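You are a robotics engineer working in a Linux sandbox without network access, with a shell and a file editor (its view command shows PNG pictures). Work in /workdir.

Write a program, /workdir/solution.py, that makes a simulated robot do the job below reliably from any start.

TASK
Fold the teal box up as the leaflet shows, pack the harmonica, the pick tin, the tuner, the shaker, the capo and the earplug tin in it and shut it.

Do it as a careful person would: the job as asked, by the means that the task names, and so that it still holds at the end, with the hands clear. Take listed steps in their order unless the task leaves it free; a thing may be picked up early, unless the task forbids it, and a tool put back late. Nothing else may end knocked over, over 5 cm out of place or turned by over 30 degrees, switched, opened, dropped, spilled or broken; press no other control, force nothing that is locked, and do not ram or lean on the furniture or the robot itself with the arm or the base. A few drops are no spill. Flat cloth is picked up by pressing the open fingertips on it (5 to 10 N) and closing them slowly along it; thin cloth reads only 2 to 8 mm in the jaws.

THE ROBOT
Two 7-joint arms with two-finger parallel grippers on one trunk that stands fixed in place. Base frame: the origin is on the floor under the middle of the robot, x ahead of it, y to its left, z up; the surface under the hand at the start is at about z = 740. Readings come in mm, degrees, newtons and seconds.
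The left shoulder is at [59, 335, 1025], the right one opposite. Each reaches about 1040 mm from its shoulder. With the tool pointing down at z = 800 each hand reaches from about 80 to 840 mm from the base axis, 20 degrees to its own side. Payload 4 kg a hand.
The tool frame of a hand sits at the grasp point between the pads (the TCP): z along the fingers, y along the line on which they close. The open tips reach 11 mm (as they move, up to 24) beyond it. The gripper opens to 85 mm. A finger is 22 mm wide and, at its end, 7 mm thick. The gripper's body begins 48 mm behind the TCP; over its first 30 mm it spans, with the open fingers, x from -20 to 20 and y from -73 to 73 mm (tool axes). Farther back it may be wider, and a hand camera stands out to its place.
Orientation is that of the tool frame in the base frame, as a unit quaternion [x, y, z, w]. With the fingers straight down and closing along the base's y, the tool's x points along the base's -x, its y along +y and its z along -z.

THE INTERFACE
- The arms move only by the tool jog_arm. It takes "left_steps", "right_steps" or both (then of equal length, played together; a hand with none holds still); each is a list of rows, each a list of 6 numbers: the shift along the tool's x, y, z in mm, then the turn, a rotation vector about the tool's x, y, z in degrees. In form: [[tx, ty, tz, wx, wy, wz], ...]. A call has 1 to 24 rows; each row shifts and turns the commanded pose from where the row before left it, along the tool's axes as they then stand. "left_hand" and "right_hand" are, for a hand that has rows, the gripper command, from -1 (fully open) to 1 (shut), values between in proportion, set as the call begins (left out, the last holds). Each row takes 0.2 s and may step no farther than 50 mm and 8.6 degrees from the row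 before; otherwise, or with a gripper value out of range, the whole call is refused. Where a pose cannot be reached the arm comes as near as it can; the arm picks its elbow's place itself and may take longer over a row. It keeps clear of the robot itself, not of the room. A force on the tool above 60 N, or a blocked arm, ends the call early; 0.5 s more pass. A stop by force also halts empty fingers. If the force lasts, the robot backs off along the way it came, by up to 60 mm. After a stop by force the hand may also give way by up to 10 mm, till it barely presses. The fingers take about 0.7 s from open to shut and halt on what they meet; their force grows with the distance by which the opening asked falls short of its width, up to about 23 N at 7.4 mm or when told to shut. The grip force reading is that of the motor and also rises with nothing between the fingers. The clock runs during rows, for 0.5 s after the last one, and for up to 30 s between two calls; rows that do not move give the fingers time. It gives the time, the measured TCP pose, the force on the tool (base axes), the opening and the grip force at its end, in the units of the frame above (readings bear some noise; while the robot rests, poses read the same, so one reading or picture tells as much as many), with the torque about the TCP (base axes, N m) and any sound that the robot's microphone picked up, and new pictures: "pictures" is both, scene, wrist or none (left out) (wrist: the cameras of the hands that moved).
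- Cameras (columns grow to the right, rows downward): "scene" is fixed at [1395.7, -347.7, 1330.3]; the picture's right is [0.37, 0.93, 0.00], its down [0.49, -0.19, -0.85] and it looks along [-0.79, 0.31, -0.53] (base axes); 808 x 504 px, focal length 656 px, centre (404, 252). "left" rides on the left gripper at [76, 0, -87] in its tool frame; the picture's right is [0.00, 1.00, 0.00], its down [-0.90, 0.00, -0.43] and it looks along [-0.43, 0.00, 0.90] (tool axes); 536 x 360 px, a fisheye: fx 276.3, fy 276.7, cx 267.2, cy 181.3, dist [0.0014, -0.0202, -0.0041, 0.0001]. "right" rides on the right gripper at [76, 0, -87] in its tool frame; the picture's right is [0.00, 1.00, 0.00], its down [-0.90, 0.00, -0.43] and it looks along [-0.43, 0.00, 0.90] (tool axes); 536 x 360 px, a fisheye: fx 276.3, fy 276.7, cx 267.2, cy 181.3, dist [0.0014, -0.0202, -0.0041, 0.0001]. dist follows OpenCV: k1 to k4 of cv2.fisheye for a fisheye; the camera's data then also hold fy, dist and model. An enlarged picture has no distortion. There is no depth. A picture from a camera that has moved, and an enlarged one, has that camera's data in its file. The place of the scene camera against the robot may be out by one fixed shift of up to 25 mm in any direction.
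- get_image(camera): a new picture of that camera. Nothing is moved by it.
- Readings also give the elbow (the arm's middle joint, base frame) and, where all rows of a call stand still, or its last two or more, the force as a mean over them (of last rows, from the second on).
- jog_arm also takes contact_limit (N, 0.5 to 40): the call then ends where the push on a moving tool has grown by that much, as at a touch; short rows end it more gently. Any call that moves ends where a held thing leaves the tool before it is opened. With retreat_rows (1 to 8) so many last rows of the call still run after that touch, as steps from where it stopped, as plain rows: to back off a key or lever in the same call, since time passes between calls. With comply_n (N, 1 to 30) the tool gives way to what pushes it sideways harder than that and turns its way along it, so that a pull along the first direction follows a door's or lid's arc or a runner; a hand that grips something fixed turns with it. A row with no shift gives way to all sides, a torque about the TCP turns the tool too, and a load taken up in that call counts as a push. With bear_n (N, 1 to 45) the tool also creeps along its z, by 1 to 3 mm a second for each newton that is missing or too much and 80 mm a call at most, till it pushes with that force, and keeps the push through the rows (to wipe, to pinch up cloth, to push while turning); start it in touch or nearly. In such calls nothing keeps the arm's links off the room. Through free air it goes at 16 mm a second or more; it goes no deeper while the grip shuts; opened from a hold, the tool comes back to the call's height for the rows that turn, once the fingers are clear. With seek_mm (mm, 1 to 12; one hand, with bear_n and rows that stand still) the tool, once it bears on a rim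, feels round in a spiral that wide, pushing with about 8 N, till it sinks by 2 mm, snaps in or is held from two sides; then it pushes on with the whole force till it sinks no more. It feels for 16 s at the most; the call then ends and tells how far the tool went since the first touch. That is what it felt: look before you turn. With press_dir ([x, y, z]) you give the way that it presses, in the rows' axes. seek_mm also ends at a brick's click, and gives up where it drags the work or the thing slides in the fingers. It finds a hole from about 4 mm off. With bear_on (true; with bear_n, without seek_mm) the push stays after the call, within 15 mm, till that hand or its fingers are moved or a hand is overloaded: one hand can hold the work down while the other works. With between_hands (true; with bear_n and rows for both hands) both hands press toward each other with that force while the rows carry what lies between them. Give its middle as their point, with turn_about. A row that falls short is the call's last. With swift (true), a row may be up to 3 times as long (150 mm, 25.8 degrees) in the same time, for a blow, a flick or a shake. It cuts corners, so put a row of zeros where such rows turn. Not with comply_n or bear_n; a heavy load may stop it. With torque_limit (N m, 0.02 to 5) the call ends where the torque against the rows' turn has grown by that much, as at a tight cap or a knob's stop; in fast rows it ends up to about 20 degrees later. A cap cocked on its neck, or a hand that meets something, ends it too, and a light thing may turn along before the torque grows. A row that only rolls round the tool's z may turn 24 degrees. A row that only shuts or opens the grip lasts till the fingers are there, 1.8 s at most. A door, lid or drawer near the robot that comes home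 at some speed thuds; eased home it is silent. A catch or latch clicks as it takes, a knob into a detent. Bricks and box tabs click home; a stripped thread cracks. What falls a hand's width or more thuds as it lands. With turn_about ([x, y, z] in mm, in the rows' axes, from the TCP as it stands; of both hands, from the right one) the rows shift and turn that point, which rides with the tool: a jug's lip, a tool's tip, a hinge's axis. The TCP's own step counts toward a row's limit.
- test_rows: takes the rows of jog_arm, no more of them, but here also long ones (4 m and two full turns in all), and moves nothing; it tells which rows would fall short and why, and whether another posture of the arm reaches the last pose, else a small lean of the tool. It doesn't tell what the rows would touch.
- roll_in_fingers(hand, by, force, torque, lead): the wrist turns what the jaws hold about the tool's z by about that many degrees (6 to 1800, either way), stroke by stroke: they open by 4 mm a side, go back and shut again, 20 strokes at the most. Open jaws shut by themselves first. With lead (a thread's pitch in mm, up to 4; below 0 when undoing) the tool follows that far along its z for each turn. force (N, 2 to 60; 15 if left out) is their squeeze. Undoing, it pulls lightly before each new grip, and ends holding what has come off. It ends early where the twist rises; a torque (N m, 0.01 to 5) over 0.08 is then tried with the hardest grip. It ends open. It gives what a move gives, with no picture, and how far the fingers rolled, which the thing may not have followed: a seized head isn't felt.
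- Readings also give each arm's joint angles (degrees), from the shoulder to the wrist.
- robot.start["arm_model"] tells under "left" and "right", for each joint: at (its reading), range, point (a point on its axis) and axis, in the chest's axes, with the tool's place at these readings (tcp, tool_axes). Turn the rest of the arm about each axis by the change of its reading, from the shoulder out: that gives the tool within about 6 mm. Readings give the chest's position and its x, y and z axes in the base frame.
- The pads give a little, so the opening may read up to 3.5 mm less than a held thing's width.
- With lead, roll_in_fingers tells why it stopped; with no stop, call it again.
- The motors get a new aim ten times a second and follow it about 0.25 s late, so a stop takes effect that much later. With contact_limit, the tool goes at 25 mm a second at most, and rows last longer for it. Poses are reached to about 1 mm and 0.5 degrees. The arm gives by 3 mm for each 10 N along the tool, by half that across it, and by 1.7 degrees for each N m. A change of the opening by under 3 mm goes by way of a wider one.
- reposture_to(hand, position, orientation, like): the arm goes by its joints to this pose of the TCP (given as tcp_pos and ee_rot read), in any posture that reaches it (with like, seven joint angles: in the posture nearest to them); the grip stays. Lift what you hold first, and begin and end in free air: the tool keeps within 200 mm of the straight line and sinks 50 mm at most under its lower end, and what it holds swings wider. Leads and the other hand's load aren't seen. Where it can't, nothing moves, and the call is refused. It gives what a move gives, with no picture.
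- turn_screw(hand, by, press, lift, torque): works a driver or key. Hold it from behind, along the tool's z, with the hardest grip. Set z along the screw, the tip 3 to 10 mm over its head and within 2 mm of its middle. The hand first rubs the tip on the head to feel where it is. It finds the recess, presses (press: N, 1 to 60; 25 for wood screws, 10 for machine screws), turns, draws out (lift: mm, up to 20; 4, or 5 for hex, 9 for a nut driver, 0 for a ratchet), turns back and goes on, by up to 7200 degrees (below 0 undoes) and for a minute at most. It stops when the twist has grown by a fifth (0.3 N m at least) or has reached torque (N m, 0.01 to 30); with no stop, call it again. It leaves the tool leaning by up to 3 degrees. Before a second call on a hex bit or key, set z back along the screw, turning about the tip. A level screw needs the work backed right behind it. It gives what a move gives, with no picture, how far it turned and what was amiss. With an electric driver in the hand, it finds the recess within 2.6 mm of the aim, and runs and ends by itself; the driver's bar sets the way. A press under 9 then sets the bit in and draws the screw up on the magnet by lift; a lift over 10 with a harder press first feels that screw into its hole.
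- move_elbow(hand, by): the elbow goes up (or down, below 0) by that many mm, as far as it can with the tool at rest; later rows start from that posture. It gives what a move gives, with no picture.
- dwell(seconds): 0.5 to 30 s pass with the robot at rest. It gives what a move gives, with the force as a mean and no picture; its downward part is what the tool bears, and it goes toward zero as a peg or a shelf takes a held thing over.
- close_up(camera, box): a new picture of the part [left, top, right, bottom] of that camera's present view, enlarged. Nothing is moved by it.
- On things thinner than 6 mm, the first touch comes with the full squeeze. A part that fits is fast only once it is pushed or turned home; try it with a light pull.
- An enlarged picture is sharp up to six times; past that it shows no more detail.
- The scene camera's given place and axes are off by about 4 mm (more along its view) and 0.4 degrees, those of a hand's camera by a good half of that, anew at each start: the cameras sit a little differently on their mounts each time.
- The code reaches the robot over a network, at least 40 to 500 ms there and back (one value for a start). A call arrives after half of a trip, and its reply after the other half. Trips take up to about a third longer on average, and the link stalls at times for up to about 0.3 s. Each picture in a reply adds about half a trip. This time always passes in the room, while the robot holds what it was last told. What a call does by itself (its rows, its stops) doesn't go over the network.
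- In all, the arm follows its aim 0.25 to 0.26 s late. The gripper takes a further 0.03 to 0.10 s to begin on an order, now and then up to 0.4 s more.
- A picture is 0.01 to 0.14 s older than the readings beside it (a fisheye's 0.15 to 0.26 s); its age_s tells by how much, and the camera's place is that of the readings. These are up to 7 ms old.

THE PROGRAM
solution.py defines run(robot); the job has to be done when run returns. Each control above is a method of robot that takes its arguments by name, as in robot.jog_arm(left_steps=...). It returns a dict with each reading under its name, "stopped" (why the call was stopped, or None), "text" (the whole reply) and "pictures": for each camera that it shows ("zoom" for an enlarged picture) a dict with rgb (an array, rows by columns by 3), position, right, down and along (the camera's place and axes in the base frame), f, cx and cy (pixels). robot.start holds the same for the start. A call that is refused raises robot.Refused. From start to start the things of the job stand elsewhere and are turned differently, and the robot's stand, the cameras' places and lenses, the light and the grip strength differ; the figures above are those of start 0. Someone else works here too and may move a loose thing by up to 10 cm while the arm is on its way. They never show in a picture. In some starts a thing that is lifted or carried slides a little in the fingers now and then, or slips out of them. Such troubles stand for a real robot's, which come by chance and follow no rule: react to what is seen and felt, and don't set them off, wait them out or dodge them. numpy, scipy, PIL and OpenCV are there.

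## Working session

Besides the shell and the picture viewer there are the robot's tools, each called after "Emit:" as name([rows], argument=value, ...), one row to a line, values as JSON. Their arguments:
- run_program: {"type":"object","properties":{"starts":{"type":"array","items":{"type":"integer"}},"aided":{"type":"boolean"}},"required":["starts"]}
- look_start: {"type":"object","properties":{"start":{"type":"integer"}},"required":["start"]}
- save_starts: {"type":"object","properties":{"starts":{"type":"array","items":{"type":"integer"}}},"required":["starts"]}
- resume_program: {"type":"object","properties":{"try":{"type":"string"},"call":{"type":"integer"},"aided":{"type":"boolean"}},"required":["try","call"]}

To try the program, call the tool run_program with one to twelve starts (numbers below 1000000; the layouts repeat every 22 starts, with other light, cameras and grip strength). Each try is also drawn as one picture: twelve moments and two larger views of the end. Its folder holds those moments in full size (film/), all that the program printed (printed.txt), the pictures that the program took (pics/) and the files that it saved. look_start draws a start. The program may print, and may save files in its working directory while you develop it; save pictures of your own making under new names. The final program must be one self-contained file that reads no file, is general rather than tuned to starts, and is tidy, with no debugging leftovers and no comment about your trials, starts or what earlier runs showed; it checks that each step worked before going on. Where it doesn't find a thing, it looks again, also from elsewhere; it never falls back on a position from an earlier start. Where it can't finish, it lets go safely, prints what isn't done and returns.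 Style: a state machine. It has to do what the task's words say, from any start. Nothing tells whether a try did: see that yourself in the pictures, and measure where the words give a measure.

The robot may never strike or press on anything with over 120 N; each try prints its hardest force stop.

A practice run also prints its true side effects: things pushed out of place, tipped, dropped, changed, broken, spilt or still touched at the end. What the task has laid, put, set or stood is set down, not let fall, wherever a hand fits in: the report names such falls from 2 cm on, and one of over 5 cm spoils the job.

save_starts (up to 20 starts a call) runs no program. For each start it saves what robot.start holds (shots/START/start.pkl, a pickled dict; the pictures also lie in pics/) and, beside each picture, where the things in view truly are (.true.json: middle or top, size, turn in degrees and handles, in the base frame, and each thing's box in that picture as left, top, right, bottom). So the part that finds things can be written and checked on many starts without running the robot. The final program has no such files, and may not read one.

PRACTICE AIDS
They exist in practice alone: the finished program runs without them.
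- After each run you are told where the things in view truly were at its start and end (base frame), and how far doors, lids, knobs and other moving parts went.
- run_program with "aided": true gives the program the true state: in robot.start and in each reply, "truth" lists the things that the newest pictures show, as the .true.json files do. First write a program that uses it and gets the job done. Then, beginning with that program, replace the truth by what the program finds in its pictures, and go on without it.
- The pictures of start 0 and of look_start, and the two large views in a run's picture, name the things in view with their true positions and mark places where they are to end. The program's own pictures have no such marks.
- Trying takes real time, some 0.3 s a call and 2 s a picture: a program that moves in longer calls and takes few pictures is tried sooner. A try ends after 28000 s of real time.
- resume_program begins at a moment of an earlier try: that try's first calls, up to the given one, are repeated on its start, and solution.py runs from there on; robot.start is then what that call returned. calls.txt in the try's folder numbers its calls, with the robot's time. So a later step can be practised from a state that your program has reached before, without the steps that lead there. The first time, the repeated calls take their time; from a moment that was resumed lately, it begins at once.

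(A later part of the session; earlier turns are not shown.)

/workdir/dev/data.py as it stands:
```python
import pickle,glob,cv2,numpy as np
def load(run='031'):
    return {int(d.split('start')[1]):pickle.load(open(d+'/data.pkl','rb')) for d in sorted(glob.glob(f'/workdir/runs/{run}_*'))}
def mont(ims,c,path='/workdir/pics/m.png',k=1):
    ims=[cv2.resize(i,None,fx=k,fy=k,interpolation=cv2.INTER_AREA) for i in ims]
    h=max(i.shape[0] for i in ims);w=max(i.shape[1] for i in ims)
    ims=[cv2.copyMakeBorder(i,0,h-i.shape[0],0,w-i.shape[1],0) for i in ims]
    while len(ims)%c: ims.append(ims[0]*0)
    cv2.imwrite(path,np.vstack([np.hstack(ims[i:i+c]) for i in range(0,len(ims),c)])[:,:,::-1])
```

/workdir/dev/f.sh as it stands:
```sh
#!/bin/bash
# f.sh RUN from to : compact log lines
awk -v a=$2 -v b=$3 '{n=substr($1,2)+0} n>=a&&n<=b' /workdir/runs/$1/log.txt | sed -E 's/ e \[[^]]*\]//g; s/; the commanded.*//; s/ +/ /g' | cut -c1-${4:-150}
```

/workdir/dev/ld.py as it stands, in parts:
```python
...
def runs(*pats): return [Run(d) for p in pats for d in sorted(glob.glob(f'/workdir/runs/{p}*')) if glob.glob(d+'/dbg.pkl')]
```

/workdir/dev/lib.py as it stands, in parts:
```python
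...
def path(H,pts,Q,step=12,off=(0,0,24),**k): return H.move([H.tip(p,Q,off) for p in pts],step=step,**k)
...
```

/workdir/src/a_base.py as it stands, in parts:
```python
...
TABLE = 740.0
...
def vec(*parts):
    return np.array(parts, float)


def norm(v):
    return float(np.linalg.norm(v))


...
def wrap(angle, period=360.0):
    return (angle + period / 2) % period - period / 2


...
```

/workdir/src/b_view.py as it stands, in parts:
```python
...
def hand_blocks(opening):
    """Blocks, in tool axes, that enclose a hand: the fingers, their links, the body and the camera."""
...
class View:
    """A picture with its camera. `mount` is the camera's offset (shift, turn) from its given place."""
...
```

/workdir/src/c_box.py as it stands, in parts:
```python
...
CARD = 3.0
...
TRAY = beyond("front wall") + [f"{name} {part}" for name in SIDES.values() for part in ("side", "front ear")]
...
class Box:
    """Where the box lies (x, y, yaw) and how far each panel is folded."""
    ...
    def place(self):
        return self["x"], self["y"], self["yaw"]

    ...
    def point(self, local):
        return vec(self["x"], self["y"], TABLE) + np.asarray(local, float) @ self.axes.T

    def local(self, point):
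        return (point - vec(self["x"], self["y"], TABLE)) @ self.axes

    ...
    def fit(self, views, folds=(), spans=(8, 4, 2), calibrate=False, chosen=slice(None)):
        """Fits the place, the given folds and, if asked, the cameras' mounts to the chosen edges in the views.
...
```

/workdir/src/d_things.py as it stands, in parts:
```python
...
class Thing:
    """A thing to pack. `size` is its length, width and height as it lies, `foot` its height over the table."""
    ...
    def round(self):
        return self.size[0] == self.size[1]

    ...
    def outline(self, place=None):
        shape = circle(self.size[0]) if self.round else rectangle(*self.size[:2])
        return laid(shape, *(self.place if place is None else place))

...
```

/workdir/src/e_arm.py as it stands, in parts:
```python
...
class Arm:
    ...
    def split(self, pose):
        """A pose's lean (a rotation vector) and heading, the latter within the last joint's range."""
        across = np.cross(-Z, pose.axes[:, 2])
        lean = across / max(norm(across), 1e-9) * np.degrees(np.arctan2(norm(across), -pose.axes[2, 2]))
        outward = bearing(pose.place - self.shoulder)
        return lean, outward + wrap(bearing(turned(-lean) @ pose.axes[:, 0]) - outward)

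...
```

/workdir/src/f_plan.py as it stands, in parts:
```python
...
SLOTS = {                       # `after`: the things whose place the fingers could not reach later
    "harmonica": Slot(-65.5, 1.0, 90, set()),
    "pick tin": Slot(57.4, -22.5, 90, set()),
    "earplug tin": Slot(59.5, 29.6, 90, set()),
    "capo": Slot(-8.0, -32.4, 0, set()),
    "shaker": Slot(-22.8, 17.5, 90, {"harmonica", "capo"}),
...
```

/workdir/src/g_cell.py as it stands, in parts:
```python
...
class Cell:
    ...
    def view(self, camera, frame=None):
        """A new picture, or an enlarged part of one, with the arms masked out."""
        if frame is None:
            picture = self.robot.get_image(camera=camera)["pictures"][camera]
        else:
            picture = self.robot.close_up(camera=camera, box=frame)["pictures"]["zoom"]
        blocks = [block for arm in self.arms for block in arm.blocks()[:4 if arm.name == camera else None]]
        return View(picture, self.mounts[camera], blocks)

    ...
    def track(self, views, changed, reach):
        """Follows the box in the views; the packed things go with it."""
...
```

View /workdir/runs/045_start153/film.png

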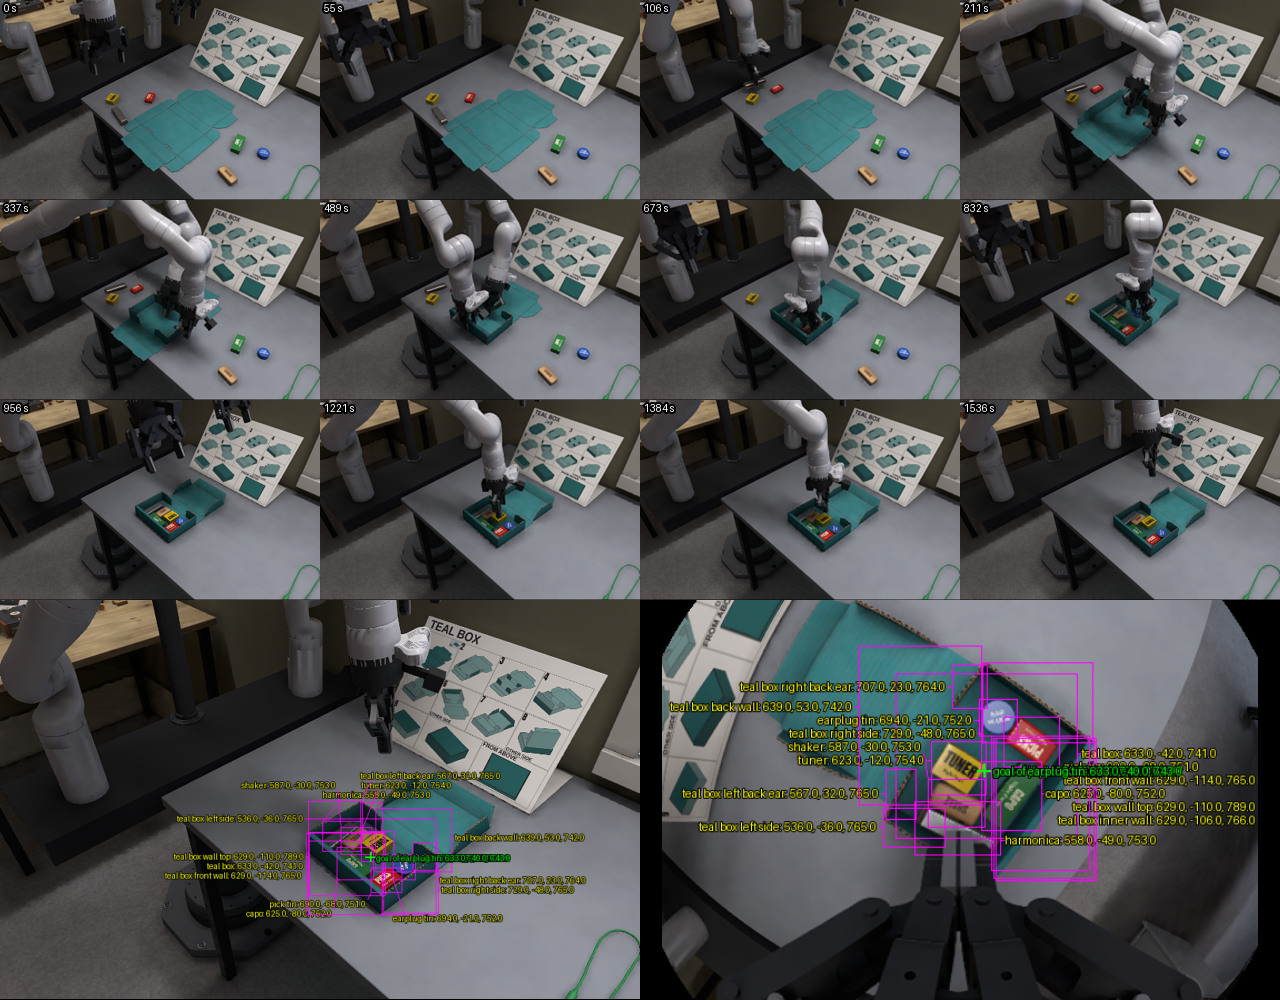

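```bash
cd /workdir; cat > dev/pm.py <<'E'
"""pm.py RUNDIR t0 t1 [cols] [every] [w]: montage of the program's pictures between two times"""
import sys,glob,cv2,numpy as np,os
d='/workdir/runs/'+sys.argv[1]; t0,t1=map(float,sys.argv[2:4]); cols=int(sys.argv[4]) if len(sys.argv)>4 else 4; ev=int(sys.argv[5]) if len(sys.argv)>5 else 1; W=int(sys.argv[6]) if len(sys.argv)>6 else 400
calls=[l.split() for l in open(d+'/calls.txt') if l.split()[-1] in('get_image','close_up')]
pics=sorted([p for p in glob.glob(d+'/pics/*.png') if not os.path.basename(p).startswith('000')],key=lambda p:int(os.path.basename(p).split('_')[0]))
print(len(calls),len(pics)); T=[]
for c,p in [(c,p) for c,p in zip(calls,pics) if t0<=float(c[1])<=t1][::ev]:
    im=cv2.resize(cv2.imread(p),(W,W*2//3),interpolation=cv2.INTER_AREA); cv2.putText(im,f'#{c[0]} {c[1]}s {os.path.basename(p)[:-4]}',(3,14),0,.45,(0,255,255),1); T.append(im)
while len(T)%cols: T.append(T[0]*0)
cv2.imwrite('/workdir/pics/m.png',np.vstack([np.hstack(T[i:i+cols]) for i in range(0,len(T),cols)]));print(len(T))
E
python dev/pm.py 045_start153 800 955 4 1 360
```

```text
309 309
40
```

View /workdir/pics/m.png

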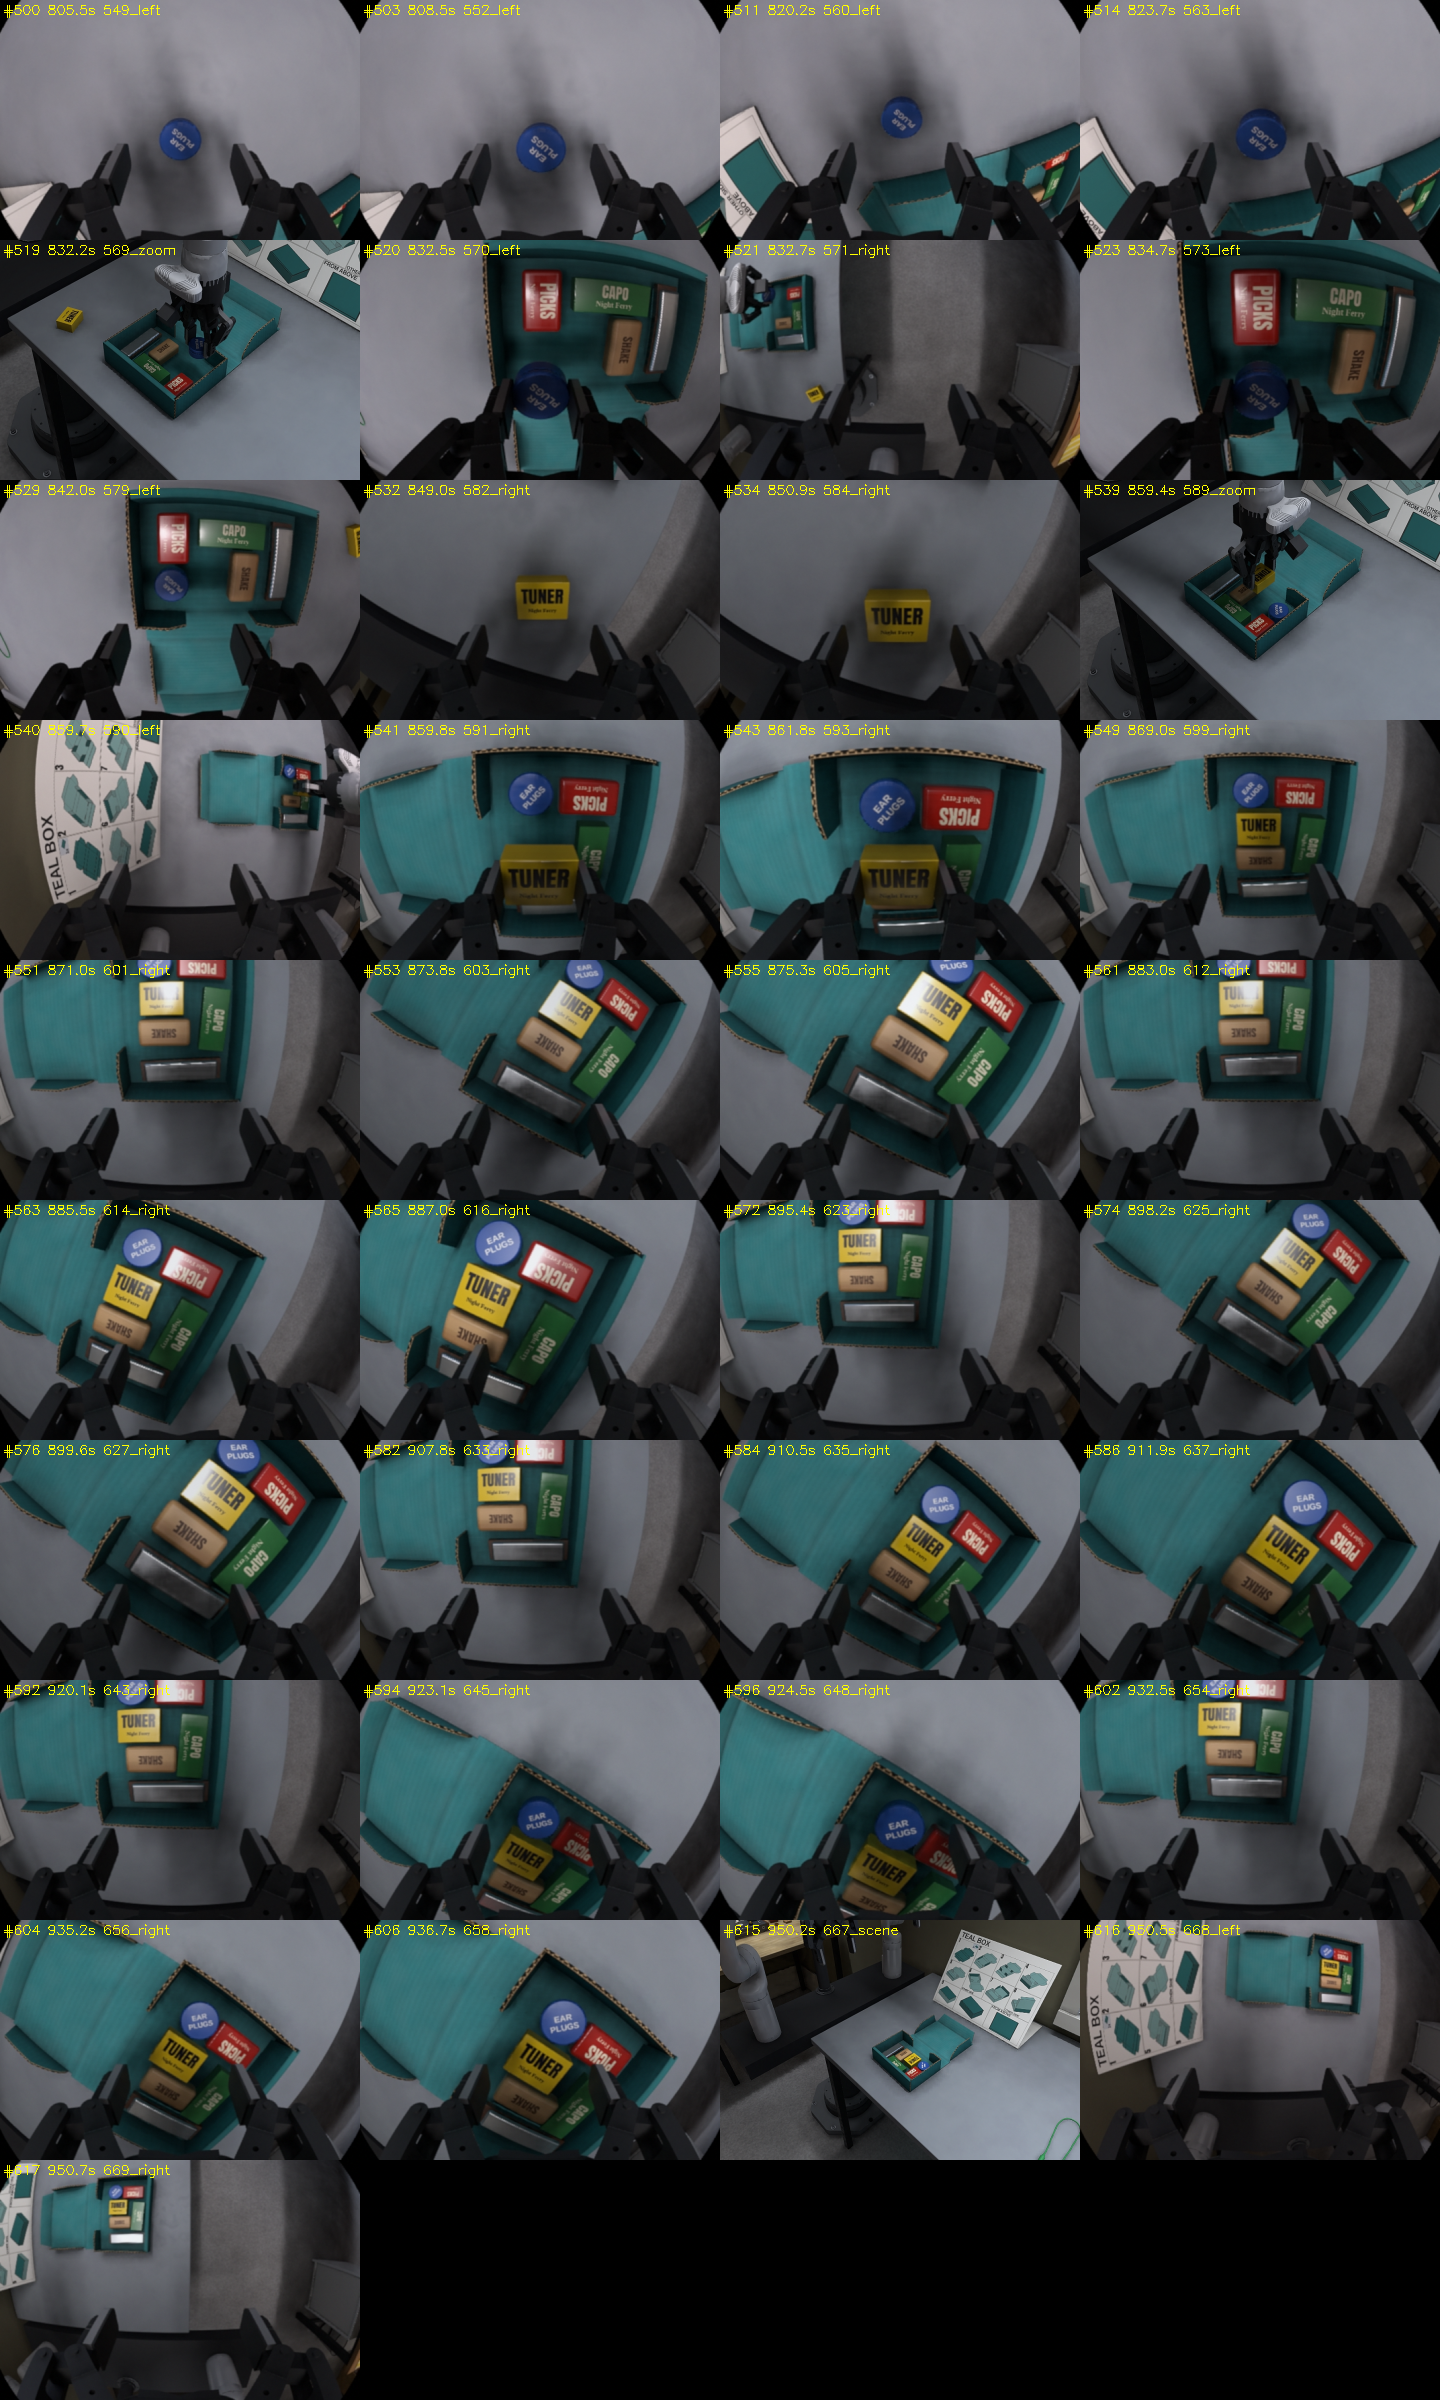

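```bash
cd /workdir/dev; cat ld.py; cat ../runs/045_start153/pics/601_right.json; cat t10.py
```

```text
import sys,glob;sys.path.insert(0,'/workdir/dev')
from data import *
for f in sorted(glob.glob('/workdir/src/*.py')): exec(compile(open(f).read(),f,'exec'))
np.set_printoptions(suppress=True,precision=2,linewidth=200)
def mkview(d,mounts):
    tag,c,p,T,h=d
    bl=[b@h[0][1].T+h[0][0] for b in hand_blocks(h[1])[:4]] if h else []
    return View(p,mounts[c],bl)
def draw(v,box,k=2):
    im=cv2.resize(v.picture['rgb'],None,fx=k,fy=k);im[cv2.resize(v.clear,None,fx=k,fy=k)<.5]//=2
    e=box.edges();pts,px,_=box.rims(v,e);g,vis,t,a=box.find_rims(v,e,2)
    for p,gg,vv in zip(px,g,vis):
        if vv: cv2.circle(im,tuple(int(x) for x in (p+.5)*k),1,(255,255,0) if gg else (255,0,0),-1)
    return im
class Run:
    def __init__(s,d):
        s.name=d.split('/')[-1];s.__dict__.update(pickle.load(open(d+'/dbg.pkl','rb')));s.c={}
    def view(s,i):
        if i not in s.c:
            v=s.views[i];s.c[i]=View(dict(v['pic'],rgb=cv2.imdecode(v['jpg'],1)),s.mounts[v['cam']],v['blocks'])
            if len(s.c)>12: s.c.pop(next(iter(s.c)))
        return s.c[i]
def runs(*pats): return [Run(d) for p in pats for d in sorted(glob.glob(f'/workdir/runs/{p}*')) if glob.glob(d+'/dbg.pkl')]
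{"position": [556.0, -75.7, 969.9], "right": [0.0021, -1.0, -0.0001], "down": [-0.9028, -0.0019, 0.43], "along": [-0.43, -0.0009, -0.9028], "f": 276.3, "cx": 267.2, "cy": 181.3, "fy": 276.7, "dist": [0.0014, -0.0202, -0.0041, 0.0001], "model": "fisheye", "age_s": 0.174}from ld import *
# t10.py RUN:call ... : draws the look's views with fitted edges, teal map below
ims=[]
for a in sys.argv[1:]:
    n,c=a.split(':');r=runs(n)[0];L=[L for L in r.looks if L['n']==int(c)][0];b=Box(0,0,0);b.state=dict(L['after'])
    vs=[r.view(i) for i in L['views'][-3:]];f=lambda im:cv2.resize(im,None,fx=min(420/im.shape[1],282/im.shape[0]),fy=min(420/im.shape[1],282/im.shape[0]),interpolation=cv2.INTER_AREA)
    ims+=[f(draw(v,b,1)) for v in vs]
    if len(sys.argv)<4: ims+=[f(np.dstack([np.uint8((v.teal*700).clip(0,255))]*2+[np.uint8(v.teal>TEAL)*255])) for v in vs]
mont(ims,3)
```

```bash
cd /workdir/dev; cat >> ld.py <<'E'

def picview(run,name,opening=85,mount=None):
    import json
    p=json.load(open(f'/workdir/runs/{run}/pics/{name}.json'));p['rgb']=cv2.imread(f'/workdir/runs/{run}/pics/{name}.png')[...,::-1].copy();bl=[]
    if p.get('model')=='fisheye':
        A=np.array([p[k] for k in('right','down','along')]).T@np.array([[0,1,0],[-.9028,0,-.43],[-.43,0,.9028]]);P=vec(*p['position'])-A@(76,0,-87)
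        bl=[P+b@A.T for b in hand_blocks(opening)[:4]]
    return View(p,np.zeros(6) if mount is None else mount,bl)
E
python - <<'E'
from ld import *
R='045_start153'
b=Box(540,-76,0);b.state.update(dict.fromkeys(TRAY,90.));b.state.update({'near back ear':88,'far back ear':88,'near wing':91,'far wing':95,'flap':50});b.locked=True
print(b.track([picview(R,'589_zoom'),picview(R,'590_left',70),picview(R,'591_right',47)],[],24),b.place)
for nm,o in(('599_right',70),('601_right',85),('603_right',70),('612_right',85),('623_right',85)):
    v=picview(R,nm,o);print(nm,b.track([v],[],24),np.round(b.place,1))
    for n,s in SLOTS.items():
        t=Thing(n,(*b.point((s.u,s.v,0))[:2],b['yaw']+s.turn),None,CARD).fit([v],8,9);c=b.local(np.insert(t.outline(),2,TABLE,axis=1))
        if n=='harmonica' or nm=='601_right':print('   ',n,b.local(t.middle)[:2],round(t.place[2],1),round(t.score,2),c.min(0)[:2],c.max(0)[:2])
E
python - <<'E'
import cv2,numpy as np
R='/workdir/runs/045_start153/pics/'
cv2.imwrite('/workdir/pics/m.png',np.hstack([cv2.resize(cv2.imread(R+n+'.png')[0:230,150:420],None,fx=2.4,fy=2.4) for n in('601_right','612_right')]))
E
```

```text
True (np.float64(540.6293444039849), np.float64(-77.0674855188053), np.float64(-0.15065134027443955))
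599_right True [540.5 -77.5   0.1]
    harmonica [-71.    -0.99] -87.7 0.44 [-86.46 -51.48] [-55.55  49.5 ]
601_right True [540.5 -77.2   0.1]
    harmonica [-71.5    0.02] -87.0 0.75 [-87.44 -50.59] [-55.57  50.62]
    pick tin [ 57.9 -23. ] 89.6 0.74 [ 40.62 -51.17] [75.17  5.16]
    earplug tin [60.  29.1] -89.9 0.63 [40.5  9.6] [79.5 48.6]
    capo [ -7.52 -38.4 ] -3.8 0.71 [-45.46 -55.91] [ 30.43 -20.9 ]
    shaker [-23.8  18.5] -89.3 0.8 [-40.09 -11.65] [-7.5  48.66]
    tuner [16.3 20.5] 88.5 0.59 [-3.4  -4.05] [36.   45.05]
603_right True [540.7 -76.9  -0. ]
    harmonica [-71.   -0.5] -87.2 0.74 [-86.94 -51.1 ] [-55.06  50.1 ]
612_right True [541.2 -76.7   0.2]
    harmonica [-65.5  -0.5] -88.1 0.74 [-80.47 -50.88] [-50.54  49.88]
623_right True [533.8 -52.8  -1.5]
    harmonica [-65.5   1. ] 89.7 0.72 [-79.98 -49.26] [-51.02  51.26]
```

View /workdir/pics/m.png

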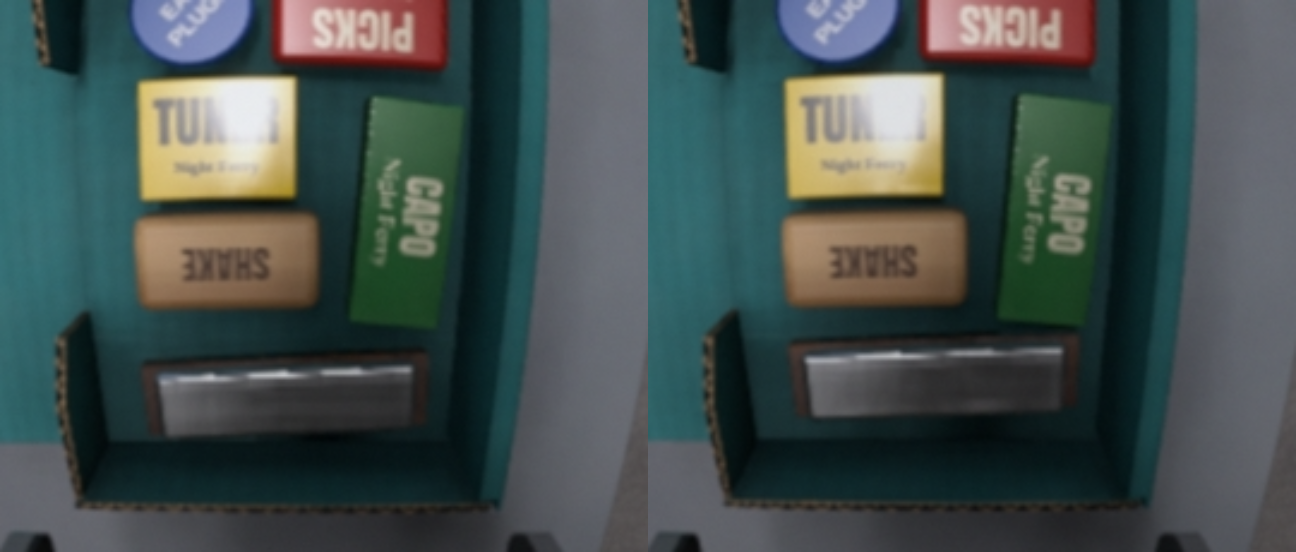

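```bash
cd /workdir/dev; python - <<'E'
from ld import *
import os
R='045_start153'
d='/workdir/runs/'+R
calls=[l.split() for l in open(d+'/calls.txt') if l.split()[-1] in('get_image','close_up')]
pics=sorted([os.path.basename(p)[:-4] for p in glob.glob(d+'/pics/*.png') if not os.path.basename(p).startswith('000')],key=lambda p:int(p.split('_')[0]))
b=Box(540,-76,0);b.state.update(dict.fromkeys(TRAY,90.));b.state.update({'near back ear':88,'far back ear':88,'near wing':91,'far wing':95,'flap':50});b.locked=True
for c,nm in zip(calls,pics):
    if 650<float(c[1])<850 and nm.endswith(('left','right')):
        v=picview(R,nm,50)
        if norm(v.position-b.point((0,0,150)))>170: continue
        ok=b.track([v],[],24);o=''
        for n in ('harmonica','capo','shaker'):
            s=SLOTS[n];t=Thing(n,(*b.point((s.u,s.v,0))[:2],b['yaw']+s.turn),None,CARD).fit([v],8,9)
            if t.score>.5:o+=f' {n} {b.local(t.middle)[:2].round(0)} {t.place[2]:.0f} ({t.score:.2f})'
        print(c[0],c[1],nm,round(v.position[2]),ok,np.round(b.place,1),o)
E
```

```text
393 652.2 438_left 957 True [536.6 -70.9   0.3]  harmonica [-64.  -2.] 89 (0.76)
404 666.8 449_left 920 True [532.2 -63.9   6.1]  harmonica [-65.  -1.] -88 (0.58)
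408 670.6 453_left 889 True [537.6 -73.3   0.6] 
414 679.2 460_left 955 True [536.9 -73.4   0.9]  harmonica [-69.   3.] -89 (0.74)
436 713.6 483_left 922 True [539.8 -72.5   0.6] 
439 715.8 486_left 889 True [539.4 -72.    0.7] 
445 723.0 492_left 958 True [539.4 -76.7   0.1]  harmonica [-69.   0.] -90 (0.62) capo [ -7. -31.] 0 (0.72)
477 771.2 525_right 918 True [538.  -76.2   0.2]  harmonica [-68.  -1.] 86 (0.60)
479 773.2 527_right 886 True [538.2 -76.5   0.2]  harmonica [-66.  -2.] 90 (0.59)
485 780.2 533_right 955 True [537.5 -77.   -0. ]  harmonica [-70.  -2.] -87 (0.75) capo [ -6. -30.] -2 (0.54) shaker [-23.  17.] 90 (0.80)
520 832.5 570_left 920 False [537.5 -77.   -0. ]  harmonica [-73.  -1.] -85 (0.51) capo [ -8. -30.] -0 (0.76) shaker [-25.  20.] -89 (0.71)
523 834.7 573_left 888 False [537.5 -77.   -0. ]  harmonica [-73.  -1.] -87 (0.55) capo [ -8. -31.] -0 (0.75) shaker [-25.  21.] 90 (0.61)
529 842.0 579_left 956 True [540.2 -84.2  -0. ]  harmonica [-75.   6.] -88 (0.68) capo [ -8. -23.] -0 (0.73) shaker [-25.  27.] 90 (0.75)
```

```bash
cd /workdir/dev; python - <<'E'
from ld import *
for r in runs('044','042'):
    F=[f for f in r.fits if 'check_packing' in f['where'] or f['where'].startswith('pack/<')][:6]
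    if not F: continue
    T=r.views[F[0]['views'][0]]['truth'];b=Box(*T['teal box']['centre'][:2],T['teal box']['yaw']);o=''
    for n,s in SLOTS.items():
        e=b.local(vec(*T[n]['centre']))[:2]-(s.u,s.v);o+=f" {n[:4]} {e[0]:3.0f},{e[1]:3.0f},{0 if n[0]=='e' else wrap(T[n]['yaw']-b['yaw']-s.turn,180):3.0f} |"
    print(r.name[4:],o)
E
```

```text
start132  harm  -1, -1,  0 | pick  -0,  0,  0 | earp  -1, -3,  0 | capo   2, -3, -3 | shak   0,  1,  0 | tune   1, -0,  0 |
start134  harm  -8, -1,  5 | pick   1,  0,  0 | earp   0,  0,  0 | capo   0, -3, -3 | shak  -1, -1,  0 | tune   0, -1,  0 |
start135  harm  -7, -3,  7 | pick  -0,  1,  0 | earp  -2, -1,  0 | capo  -0, -1, -3 | shak  -1,  0,  0 | tune   2,  1,  0 |
start137  harm  -1,  0,  2 | pick   1,  2,  0 | earp   2,  1,  0 | capo  -2, -2, -2 | shak   2,  6,  0 | tune   1, -0,  0 |
start140  harm  -5, -1,  3 | pick  -1,  1,  1 | earp  -0, -0,  0 | capo  -2, -0,  0 | shak  -2,  5,  0 | tune  -1, -0,  0 |
start142  harm  -4, -1,  2 | pick   2, -4,  0 | earp   0,  2,  0 | capo   0,  1,  0 | shak   1, -2,  0 | tune  -3,  0,  0 |
start143  harm  -2,  1,  2 | pick   2,  2,  0 | earp   2,  2,  0 | capo   0, -4, -3 | shak   1, -0,  0 | tune   2, -0,  0 |
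start146  harm  -1, -2,  2 | pick   1, -1,  0 | earp  -2, -0,  0 | capo   2, -3, -1 | shak   0,  1,  0 | tune  -0, -0,  0 |
start148  harm  -6, -1,  3 | pick   0, -2,  1 | earp  -2,  1,  0 | capo   1, -2, -2 | shak   0,  0,  0 | tune   1,  1,  0 |
start149  harm  -0,  1,  1 | pick  -0, -2,  0 | earp   2, -1,  0 | capo  -1,  0, -2 | shak   1, -0,  0 | tune  -3,  0,  0 |
start151  harm  -3, -3,  1 | pick   1, -5, -1 | earp  -1,  2,  0 | capo  -1, -4, -3 | shak   1, -3,  0 | tune   1,  1,  1 |
```

```bash
cd /workdir; grep -n "fit pack/set_down v.* shaker" runs/044_start134/log.txt; n=$(grep "fit pack/set_down v.* shaker" runs/044_start134/log.txt | tail -1 | sed -E 's/^\[([0-9]+).*/\1/'); dev/f.sh 044_start134 $((n-5)) $((n+30)) 150; cd dev; python - <<E
from ld import *
r=runs('044_start134')[0];last=None
for i,v in enumerate(r.views):
    T=v['truth']
    if v['n']>340 and 'harmonica' in T:
        s=(T['harmonica']['centre'],T['harmonica']['yaw'],T['capo']['centre'],T['teal box']['centre'])
        if s!=last: print(v['n'],v['where'][:40],*s)
        last=s
E
```

```text
424:[482 737s]  fit pack/set_down v140 shaker [519.4 -61.8 -86.4] 0.54 err [-1.6  0.2] 1 z [771.0, 792.0] tilt 0
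[477 735s] . pack/travel L tip [-22.1 17.4 69.7] F [-1.1 0.5 0.5] g 32 
[480 735s] LOOK pack/look/track v137 [] True q 0.75 0.1s fw=90 wt=90 iw=90 f=52 ns=90 nfe=90 nbe=88 nW=92 fs=90 ffe=90 fbe=88 fW=96 x=544 y=-78 yaw=3
[481 737s] . pack/set_down/travel L tip [-22.4 17.2 36.6] F [ 0.2 -0.6 -0.5] g 32 
[482 737s] fit pack/set_down v140 shaker [519.4 -61.8 -86.4] 0.54 err [-1.6 0.2] 1 z [771.0, 792.0] tilt 0
[483 739s] . pack/set_down L tip [-23.4 17.6 12.9] F [-0. -0.5 0.2] g 32 
[484 740s] . pack/set_down L tip [-23.1 17.1 8.7] F [-0.5 -0.4 3. ] g 32 
[485 741s] . pack/set_down/grip L tip [-23.6 17.4 7. ] F [-0.1 0.1 -0.8] g 38 
[486 743s] . pack/set_down L tip [-22.8 18.3 78.7] F [-0.8 0. -0.2] g 38 
[487 744s] . pack/set_down/shift L tip [-22.9 17.8 103.7] F [ 0.5 -0.6 -0.1] g 71 
[488 744s] fit pack/set_down/recheck v141 shaker [519.5 -62. -88.2] 0.77 err [-0.5 1. ] -1 z [743.0, 764.0] tilt 0
[489 748s] . pack/pick_up/travel L tip [-280.8 -10.3 63.6] F [ 0.8 0.3 -0.7] g 73 
[490 748s] fit pack/pick_up/recheck v142 tuner [ 266. -107. 82.1] 0.76 err [-2. 0.] 0 z [740.0, 762.0] tilt 0
[491 750s] . pack/pick_up/travel L tip [-279.4 -14.9 30.4] F [ 0.3 0.2 -0.3] g 73 
[492 750s] fit pack/pick_up/recheck v143 tuner [ 266.5 -106.5 82.1] 0.81 err [-1.5 0.5] 0 z [740.0, 762.0] tilt 0
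[493 751s] . pack/pick_up/take_hold L tip [-278.9 -14.7 3.8] F [-0.3 -0.8 0.3] g 73 
[494 753s] . pack/pick_up/take_hold/grip L tip [-278.9 -14.7 4.1] F [-0.6 0.4 0.3] g 48 
[495 754s] . pack/pick_up/shift L tip [-278.6 -14.3 16. ] F [ 0.6 -0.2 0.1] g 48 
[496 758s] . pack/travel L tip [16.9 19. 66.3] F [-1. 0.5 -0.2] g 48 
[499 758s] LOOK pack/look/track v144 [] True q 0.79 0.2s fw=90 wt=90 iw=90 f=51 ns=90 nfe=90 nbe=91(88) nW=94(91) fs=90 ffe=90 fbe=88 fW=96 x=544 y=-7
[500 760s] . pack/set_down/travel L tip [17.9 20.6 35. ] F [-0.6 -0.1 0.2] g 48 
[501 760s] fit pack/set_down v147 tuner [562. -58.2 -85.7] 0.71 err [-1. -1.2] 1 z [770.0, 793.0] tilt 0
[502 762s] . pack/set_down L tip [15.8 20.2 11.2] F [-0. -0.2 0.1] g 48 
[503 763s] . pack/set_down L tip [15.8 20.1 7.4] F [-0.9 0.9 3.7] g 48 
[504 765s] . pack/set_down/grip L tip [15.9 20. 7.3] F [-0.1 -0.3 -0.1] g 54 
[505 767s] . pack/set_down L tip [15.3 20. 77.3] F [-0.3 0. 0. ] g 54 
[506 768s] . pack/set_down/shift L tip [ 15.5 20.8 101.2] F [ 0.1 -0. 0.8] g 71 
[507 768s] fit pack/set_down/recheck v148 tuner [558.5 -58.3 -87.1] 0.80 err [-2.5 -0.3] -0 z [743.0, 765.0] tilt 0
[508 771s] . pack/check_packing/rest/travel L tip [-53.4 331.2 346.3] F [0. 0.4 0.4] g 71 
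[509 774s] . pack/check_packing/approach/travel R tip [-60.6 0.2 118.3] F [-0.1 0.3 0. ] g 85 
[510 774s] fit pack/check_packing v149 capo [ 538.4 -113.9 -0.4] 0.75 err [-0.6 0.1] -0 z [743.0, 762.0] tilt 0
[510 774s] fit pack/check_packing v149 earplug tin [604.7 -45.1 -87.1] 0.62 err [ 1.7 -0.1] 48 z [743.0, 762.0] tilt 0
[510 774s] fit pack/check_packing v149 pick tin [605.8 -97.2 -87.6] 0.74 err [ 1.8 -0.2] -1 z [743.0, 760.0] tilt 0
[510 774s] fit pack/check_packing v149 tuner [560.5 -57.8 -87.1] 0.59 err [-0.5 0.2] -0 z [743.0, 765.0] tilt 0
[510 774s] fit pack/check_packing v149 shaker [520.1 -63.3 -87.1] 0.81 err [ 0.1 -0.3] -0 z [743.0, 764.0] tilt 0
[510 774s] fit pack/check_packing v149 harmonica [471.8 -81.5 -80.9] 0.73 err [-0.2 0.5] 1 z [743.0, 763.0] tilt 0
[511 777s] . pack/check_packing/slide/travel R tip [-61.9 5.9 76. ] F [-0.2 -0.1 0.1] g 70 
[512 777s] fit pack/check_packing/slide/recheck v150 harmonica [471.8 -82. -82. ] 0.72 err [-0.2 0. ] -0 z [743.0, 763.0] tilt 0
342 pack/pick_up/recheck/view/init [325.0, -149.0, 750.0] -90.0 [852.0, 22.0, 749.0] [545.0, -73.0, 742.0]
359 pack/set_down/recheck/view/init [325.0, -149.0, 750.0] -90.0 [852.0, 22.0, 749.0] [545.0, -73.0, 741.0]
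369 pack/look/scene_view/view/init [480.0, -78.0, 812.0] -87.0 [852.0, 22.0, 749.0] [545.0, -73.0, 741.0]
373 pack/set_down/view/init [484.0, -78.0, 781.0] -87.0 [852.0, 22.0, 749.0] [545.0, -73.0, 741.0]
379 pack/set_down/recheck/view/init [478.0, -77.0, 753.0] -86.0 [852.0, 22.0, 749.0] [543.0, -74.0, 741.0]
389 pack/pick_up/slide/recheck/view/init [478.0, -77.0, 753.0] -86.0 [750.0, 64.0, 749.0] [543.0, -74.0, 741.0]
397 pack/pick_up/recheck/view/init [478.0, -77.0, 753.0] -86.0 [702.0, 77.0, 749.0] [543.0, -74.0, 741.0]
404 pack/look/scene_view/view/init [478.0, -77.0, 753.0] -86.0 [538.0, -107.0, 810.0] [543.0, -74.0, 741.0]
408 pack/set_down/view/init [478.0, -77.0, 753.0] -86.0 [536.0, -101.0, 779.0] [543.0, -74.0, 741.0]
414 pack/set_down/recheck/view/init [478.0, -82.0, 753.0] -86.0 [537.0, -109.0, 752.0] [543.0, -79.0, 741.0]
452 pack/set_down/recheck/view/init [480.0, -81.0, 753.0] -87.0 [539.0, -109.0, 752.0] [545.0, -78.0, 741.0]
488 pack/set_down/recheck/view/init [472.0, -82.0, 753.0] -82.0 [539.0, -109.0, 752.0] [545.0, -78.0, 741.0]
507 pack/set_down/recheck/view/init [472.0, -82.0, 753.0] -82.0 [539.0, -114.0, 752.0] [545.0, -78.0, 741.0]
520 pack/check_packing/view/init [482.0, -81.0, 753.0] -82.0 [540.0, -113.0, 752.0] [545.0, -78.0, 741.0]
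565 shut/press_lid/look/scene_view/view/init [482.0, -90.0, 753.0] -82.0 [539.0, -123.0, 752.0] [545.0, -88.0, 741.0]
```

```bash
cd /workdir; cat > solution.py <<'E'
def run(robot):
    def T(tag):
        t={x['name']:x for x in robot.get_image(camera='scene')['truth']}
        t.update({x['name']:x for x in robot.get_image(camera='left')['truth']})
        print(tag,*[(n[:4],t[n]['centre'],t[n]['yaw']) for n in('harmonica','shaker') if n in t])
    def g(o,rows=1):
        r=robot.jog_arm(left_steps=[[0]*6]*rows,left_hand=1-o/42.5);print(o,r['left_gripper_width'],r['left_gripper_force'],r['time'])
    T('before');g(38);T('open')
    robot.jog_arm(left_steps=[[0,0,-9,0,0,0]]*2+[[0,0,-14,0,0,0]]*4);T('up')
E
```

```text
(no output)
```

Emit:
resume_program(try="044_start134", call=484, aided=true)

```text
start 134: the program ran to its end; ended at 743 s after 8 calls; force stops 0; side effects: none; picture: runs/046_start134/film.png
truly, at the start (base frame, mm): teal box middle [647.0, -48.0, 741.0], turned 13.0 degrees; harmonica middle [370.0, -72.0, 750.0], turned 153.0 degrees; teal box inside top [646.0, -46.0, 743.0], turned 13.0 degrees; pick tin middle [390.0, 33.0, 748.0], turned -89.0 degrees; tuner middle [268.0, -107.0, 751.0], turned 82.0 degrees; shaker middle [958.0, 99.0, 750.0], turned 122.0 degrees; capo middle [852.0, 22.0, 749.0], turned -86.0 degrees; earplug tin middle [877.0, -103.0, 749.0], turned 148.0 degrees; teal box left front ear middle [552.0, -170.0, 741.0], turned to -0.0 degrees (shut 90.0, open 0.0); teal box lid flap middle [584.0, 216.0, 741.0], turned to 0.0 degrees (shut 90.0, open 0.0); teal box left lid wing middle [496.0, 110.0, 741.0], turned to 0.0 degrees (shut 90.0, open 0.0); teal box left side middle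 [530.0, -75.0, 741.0], turned to 0.0 degrees (shut 90.0, open 0.0); leaflet middle [667.0, 391.0, 873.0], turned -2.0 degrees; teal box lid middle [604.0, 133.0, 741.0], turned to -0.0 degrees (shut 90.0, open 0.0); teal box inner wall middle [681.0, -192.0, 741.0], turned to 0.0 degrees (shut 90.0, open 0.0); teal box wall top middle [675.0, -166.0, 741.0], turned to -0.0 degrees (shut 90.0, open 0.0)
truly, at the end (base frame, mm): teal box middle [545.0, -78.0, 741.0], turned 3.0 degrees; harmonica middle [471.0, -82.0, 753.0], turned -81.0 degrees; teal box inside top [545.0, -77.0, 743.0], turned 3.0 degrees; pick tin middle [604.0, -97.0, 751.0], turned -87.0 degrees; tuner middle [268.0, -107.0, 751.0], turned 82.0 degrees; shaker middle [520.0, -63.0, 753.0], turned 93.0 degrees; capo middle [539.0, -109.0, 752.0], turned 3.0 degrees; earplug tin middle [603.0, -45.0, 752.0], turned -135.0 degrees; teal box wall top middle [549.0, -147.0, 789.0], turned to 90.2 degrees (shut 90.0, open 0.0); teal box left back ear middle [471.0, -13.0, 765.0], turned to 87.6 degrees (shut 90.0, open 0.0); teal box left side middle [448.0, -83.0, 765.0], turned to 89.2 degrees (shut 90.0, open 0.0); teal box inner wall middle [549.0, -143.0, 765.0], turned to 88.9 degrees (shut 90.0, open 0.0); teal box front wall middle [549.0, -150.0, 765.0], turned to 89.4 degrees (shut 90.0, open 0.0); teal box back wall middle [540.0, 17.0, 742.0], turned to 0.0 degrees (shut 90.0, open 0.0); teal box right back ear middle [612.0, -6.0, 765.0], turned to 88.4 degrees (shut 90.0, open 0.0); teal box right side middle [642.0, -73.0, 765.0], turned to 89.2 degrees (shut 90.0, open 0.0)
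truly, parts that move: teal box left front ear turns from 90 (shut) to 0 (open) degrees: -0 at the start, -12.7 to 155.7 on the way, 89.6 at the end; teal box lid flap turns from 90 (shut) to 0 (open) degrees: 0 at the start, 0 to 96.3 on the way, 50.2 at the end; teal box left lid wing turns from 90 (shut) to 0 (open) degrees: 0 at the start, 0 to 160.1 on the way, 91.3 at the end; teal box left side turns from 90 (shut) to 0 (open) degrees: 0 at the start, 0 to 140.6 on the way, 89.2 at the end; teal box lid turns from 90 (shut) to 0 (open) degrees: -0 at the start, -0.7 to 0.2 on the way, -0 at the end; teal box inner wall turns from 90 (shut) to 0 (open) degrees: 0 at the start, 0 to 108.5 on the way, 88.9 at the end; teal box wall top turns from 90 (shut) to 0 (open) degrees: -0 at the start, -0 to 90.3 on the way, 90.2 at the end; teal box left back ear turns from 90 (shut) to 0 (open) degrees: 0 at the start, -12.7 to 155.5 on the way, 87.6 at the end
before ('harm', [479.0, -81.0, 753.0], -86.0) ('shak', [520.0, -63.0, 753.0], 93.0)
38 37.6 0.1 741.1
open ('harm', [471.0, -82.0, 753.0], -81.0) ('shak', [520.0, -63.0, 753.0], 93.0)
up ('harm', [471.0, -82.0, 753.0], -81.0) ('shak', [520.0, -63.0, 753.0], 93.0)
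```

```bash
cd /workdir; cat > solution.py <<'E'
def run(robot):
    def T(tag):
        t={x['name']:x for x in robot.get_image(camera='scene')['truth']}
        print(tag,*[(n[:4],t[n]['centre'],t[n]['yaw']) for n in('harmonica','shaker') if n in t])
    def g(o,rows=1):
        r=robot.jog_arm(left_steps=[[0]*6]*rows,left_hand=1-o/42.5);T((o,r['left_gripper_width'],r['left_gripper_force'],r['time']))
    for o in (30,37,0,28,37,0,35,0,36,0,38): g(o)
E
```

```text
(no output)
```

Emit:
resume_program(try="044_start134", call=484, aided=true)

```text
start 134: the program ran to its end; ended at 753 s after 22 calls; force stops 0; side effects: none; picture: runs/047_start134/film.png
truly, at the start (base frame, mm): teal box middle [647.0, -48.0, 741.0], turned 13.0 degrees; harmonica middle [370.0, -72.0, 750.0], turned 153.0 degrees; teal box inside top [646.0, -46.0, 743.0], turned 13.0 degrees; pick tin middle [390.0, 33.0, 748.0], turned -89.0 degrees; tuner middle [268.0, -107.0, 751.0], turned 82.0 degrees; shaker middle [958.0, 99.0, 750.0], turned 122.0 degrees; capo middle [852.0, 22.0, 749.0], turned -86.0 degrees; earplug tin middle [877.0, -103.0, 749.0], turned 148.0 degrees; teal box left front ear middle [552.0, -170.0, 741.0], turned to -0.0 degrees (shut 90.0, open 0.0); teal box lid flap middle [584.0, 216.0, 741.0], turned to 0.0 degrees (shut 90.0, open 0.0); teal box left lid wing middle [496.0, 110.0, 741.0], turned to 0.0 degrees (shut 90.0, open 0.0); teal box left side middle [530.0, -75.0, 741.0], turned to 0.0 degrees (shut 90.0, open 0.0); leaflet middle [667.0, 391.0, 873.0], turned -2.0 degrees; teal box lid middle [604.0, 133.0, 741.0], turned to -0.0 degrees (shut 90.0, open 0.0); teal box inner wall middle [681.0, -192.0,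 741.0], turned to 0.0 degrees (shut 90.0, open 0.0); teal box wall top middle [675.0, -166.0, 741.0], turned to -0.0 degrees (shut 90.0, open 0.0)
truly, at the end (base frame, mm): teal box middle [545.0, -78.0, 741.0], turned 3.0 degrees; harmonica middle [474.0, -81.0, 753.0], turned -83.0 degrees; teal box inside top [545.0, -77.0, 743.0], turned 3.0 degrees; pick tin middle [604.0, -97.0, 751.0], turned -87.0 degrees; tuner middle [268.0, -107.0, 751.0], turned 82.0 degrees; shaker middle [520.0, -62.0, 753.0], turned 93.0 degrees; capo middle [539.0, -109.0, 752.0], turned 3.0 degrees; earplug tin middle [603.0, -45.0, 752.0], turned -135.0 degrees; teal box left back ear middle [471.0, -13.0, 765.0], turned to 87.6 degrees (shut 90.0, open 0.0); teal box left side middle [448.0, -83.0, 765.0], turned to 89.2 degrees (shut 90.0, open 0.0); teal box inner wall middle [549.0, -143.0, 765.0], turned to 89.0 degrees (shut 90.0, open 0.0); teal box back wall middle [540.0, 17.0, 742.0], turned to 0.0 degrees (shut 90.0, open 0.0); teal box wall top middle [549.0, -147.0, 789.0], turned to 90.2 degrees (shut 90.0, open 0.0); teal box front wall middle [549.0, -150.0, 765.0], turned to 89.4 degrees (shut 90.0, open 0.0); teal box right back ear middle [612.0, -6.0, 765.0], turned to 88.4 degrees (shut 90.0, open 0.0); teal box right side middle [642.0, -73.0, 765.0], turned to 89.2 degrees (shut 90.0, open 0.0)
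truly, parts that move: teal box left front ear turns from 90 (shut) to 0 (open) degrees: -0 at the start, -0 to -0 on the way, -0 at the end; teal box lid flap turns from 90 (shut) to 0 (open) degrees: 0 at the start, 0 to 0 on the way, 0 at the end; teal box left lid wing turns from 90 (shut) to 0 (open) degrees: 0 at the start, 0 to 0 on the way, 0 at the end; teal box left side turns from 90 (shut) to 0 (open) degrees: 0 at the start, 0 to 89.2 on the way, 89.2 at the end; teal box lid turns from 90 (shut) to 0 (open) degrees: -0 at the start, -0 to -0 on the way, -0 at the end; teal box inner wall turns from 90 (shut) to 0 (open) degrees: 0 at the start, 0 to 89 on the way, 89 at the end; teal box wall top turns from 90 (shut) to 0 (open) degrees: -0 at the start, -0 to 90.2 on the way, 90.2 at the end; teal box left back ear turns from 90 (shut) to 0 (open) degrees: 87.6 at the start, 87.6 to 87.6 on the way, 87.6 at the end
(30, 32.0, 6.4, 741.1) ('harm', [478.0, -81.0, 753.0], -85.0) ('shak', [520.0, -62.0, 753.0], 93.0)
(37, 37.5, 0.2, 742.2) ('harm', [474.0, -81.0, 753.0], -83.0) ('shak', [520.0, -62.0, 753.0], 93.0)
(0, 32.1, 39.6, 743.4) ('harm', [474.0, -81.0, 753.0], -83.0) ('shak', [520.0, -62.0, 753.0], 93.0)
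(28, 32.1, 17.0, 744.8) ('harm', [474.0, -81.0, 753.0], -83.0) ('shak', [520.0, -62.0, 753.0], 93.0)
(37, 37.5, 0.1, 745.9) ('harm', [474.0, -81.0, 753.0], -83.0) ('shak', [520.0, -62.0, 753.0], 93.0)
(0, 31.9, 40.0, 747.0) ('harm', [474.0, -81.0, 753.0], -83.0) ('shak', [520.0, -62.0, 753.0], 93.0)
(35, 35.2, 0.1, 748.4) ('harm', [474.0, -81.0, 753.0], -83.0) ('shak', [520.0, -62.0, 753.0], 93.0)
(0, 32.1, 39.6, 749.7) ('harm', [474.0, -81.0, 753.0], -83.0) ('shak', [520.0, -62.0, 753.0], 93.0)
(36, 35.4, 0.2, 750.8) ('harm', [474.0, -81.0, 753.0], -83.0) ('shak', [519.0, -62.0, 753.0], 93.0)
(0, 31.9, 39.9, 752.1) ('harm', [474.0, -81.0, 753.0], -83.0) ('shak', [520.0, -62.0, 753.0], 93.0)
(38, 37.9, 0.0, 753.2) ('harm', [474.0, -81.0, 753.0], -83.0) ('shak', [520.0, -62.0, 753.0], 93.0)
```

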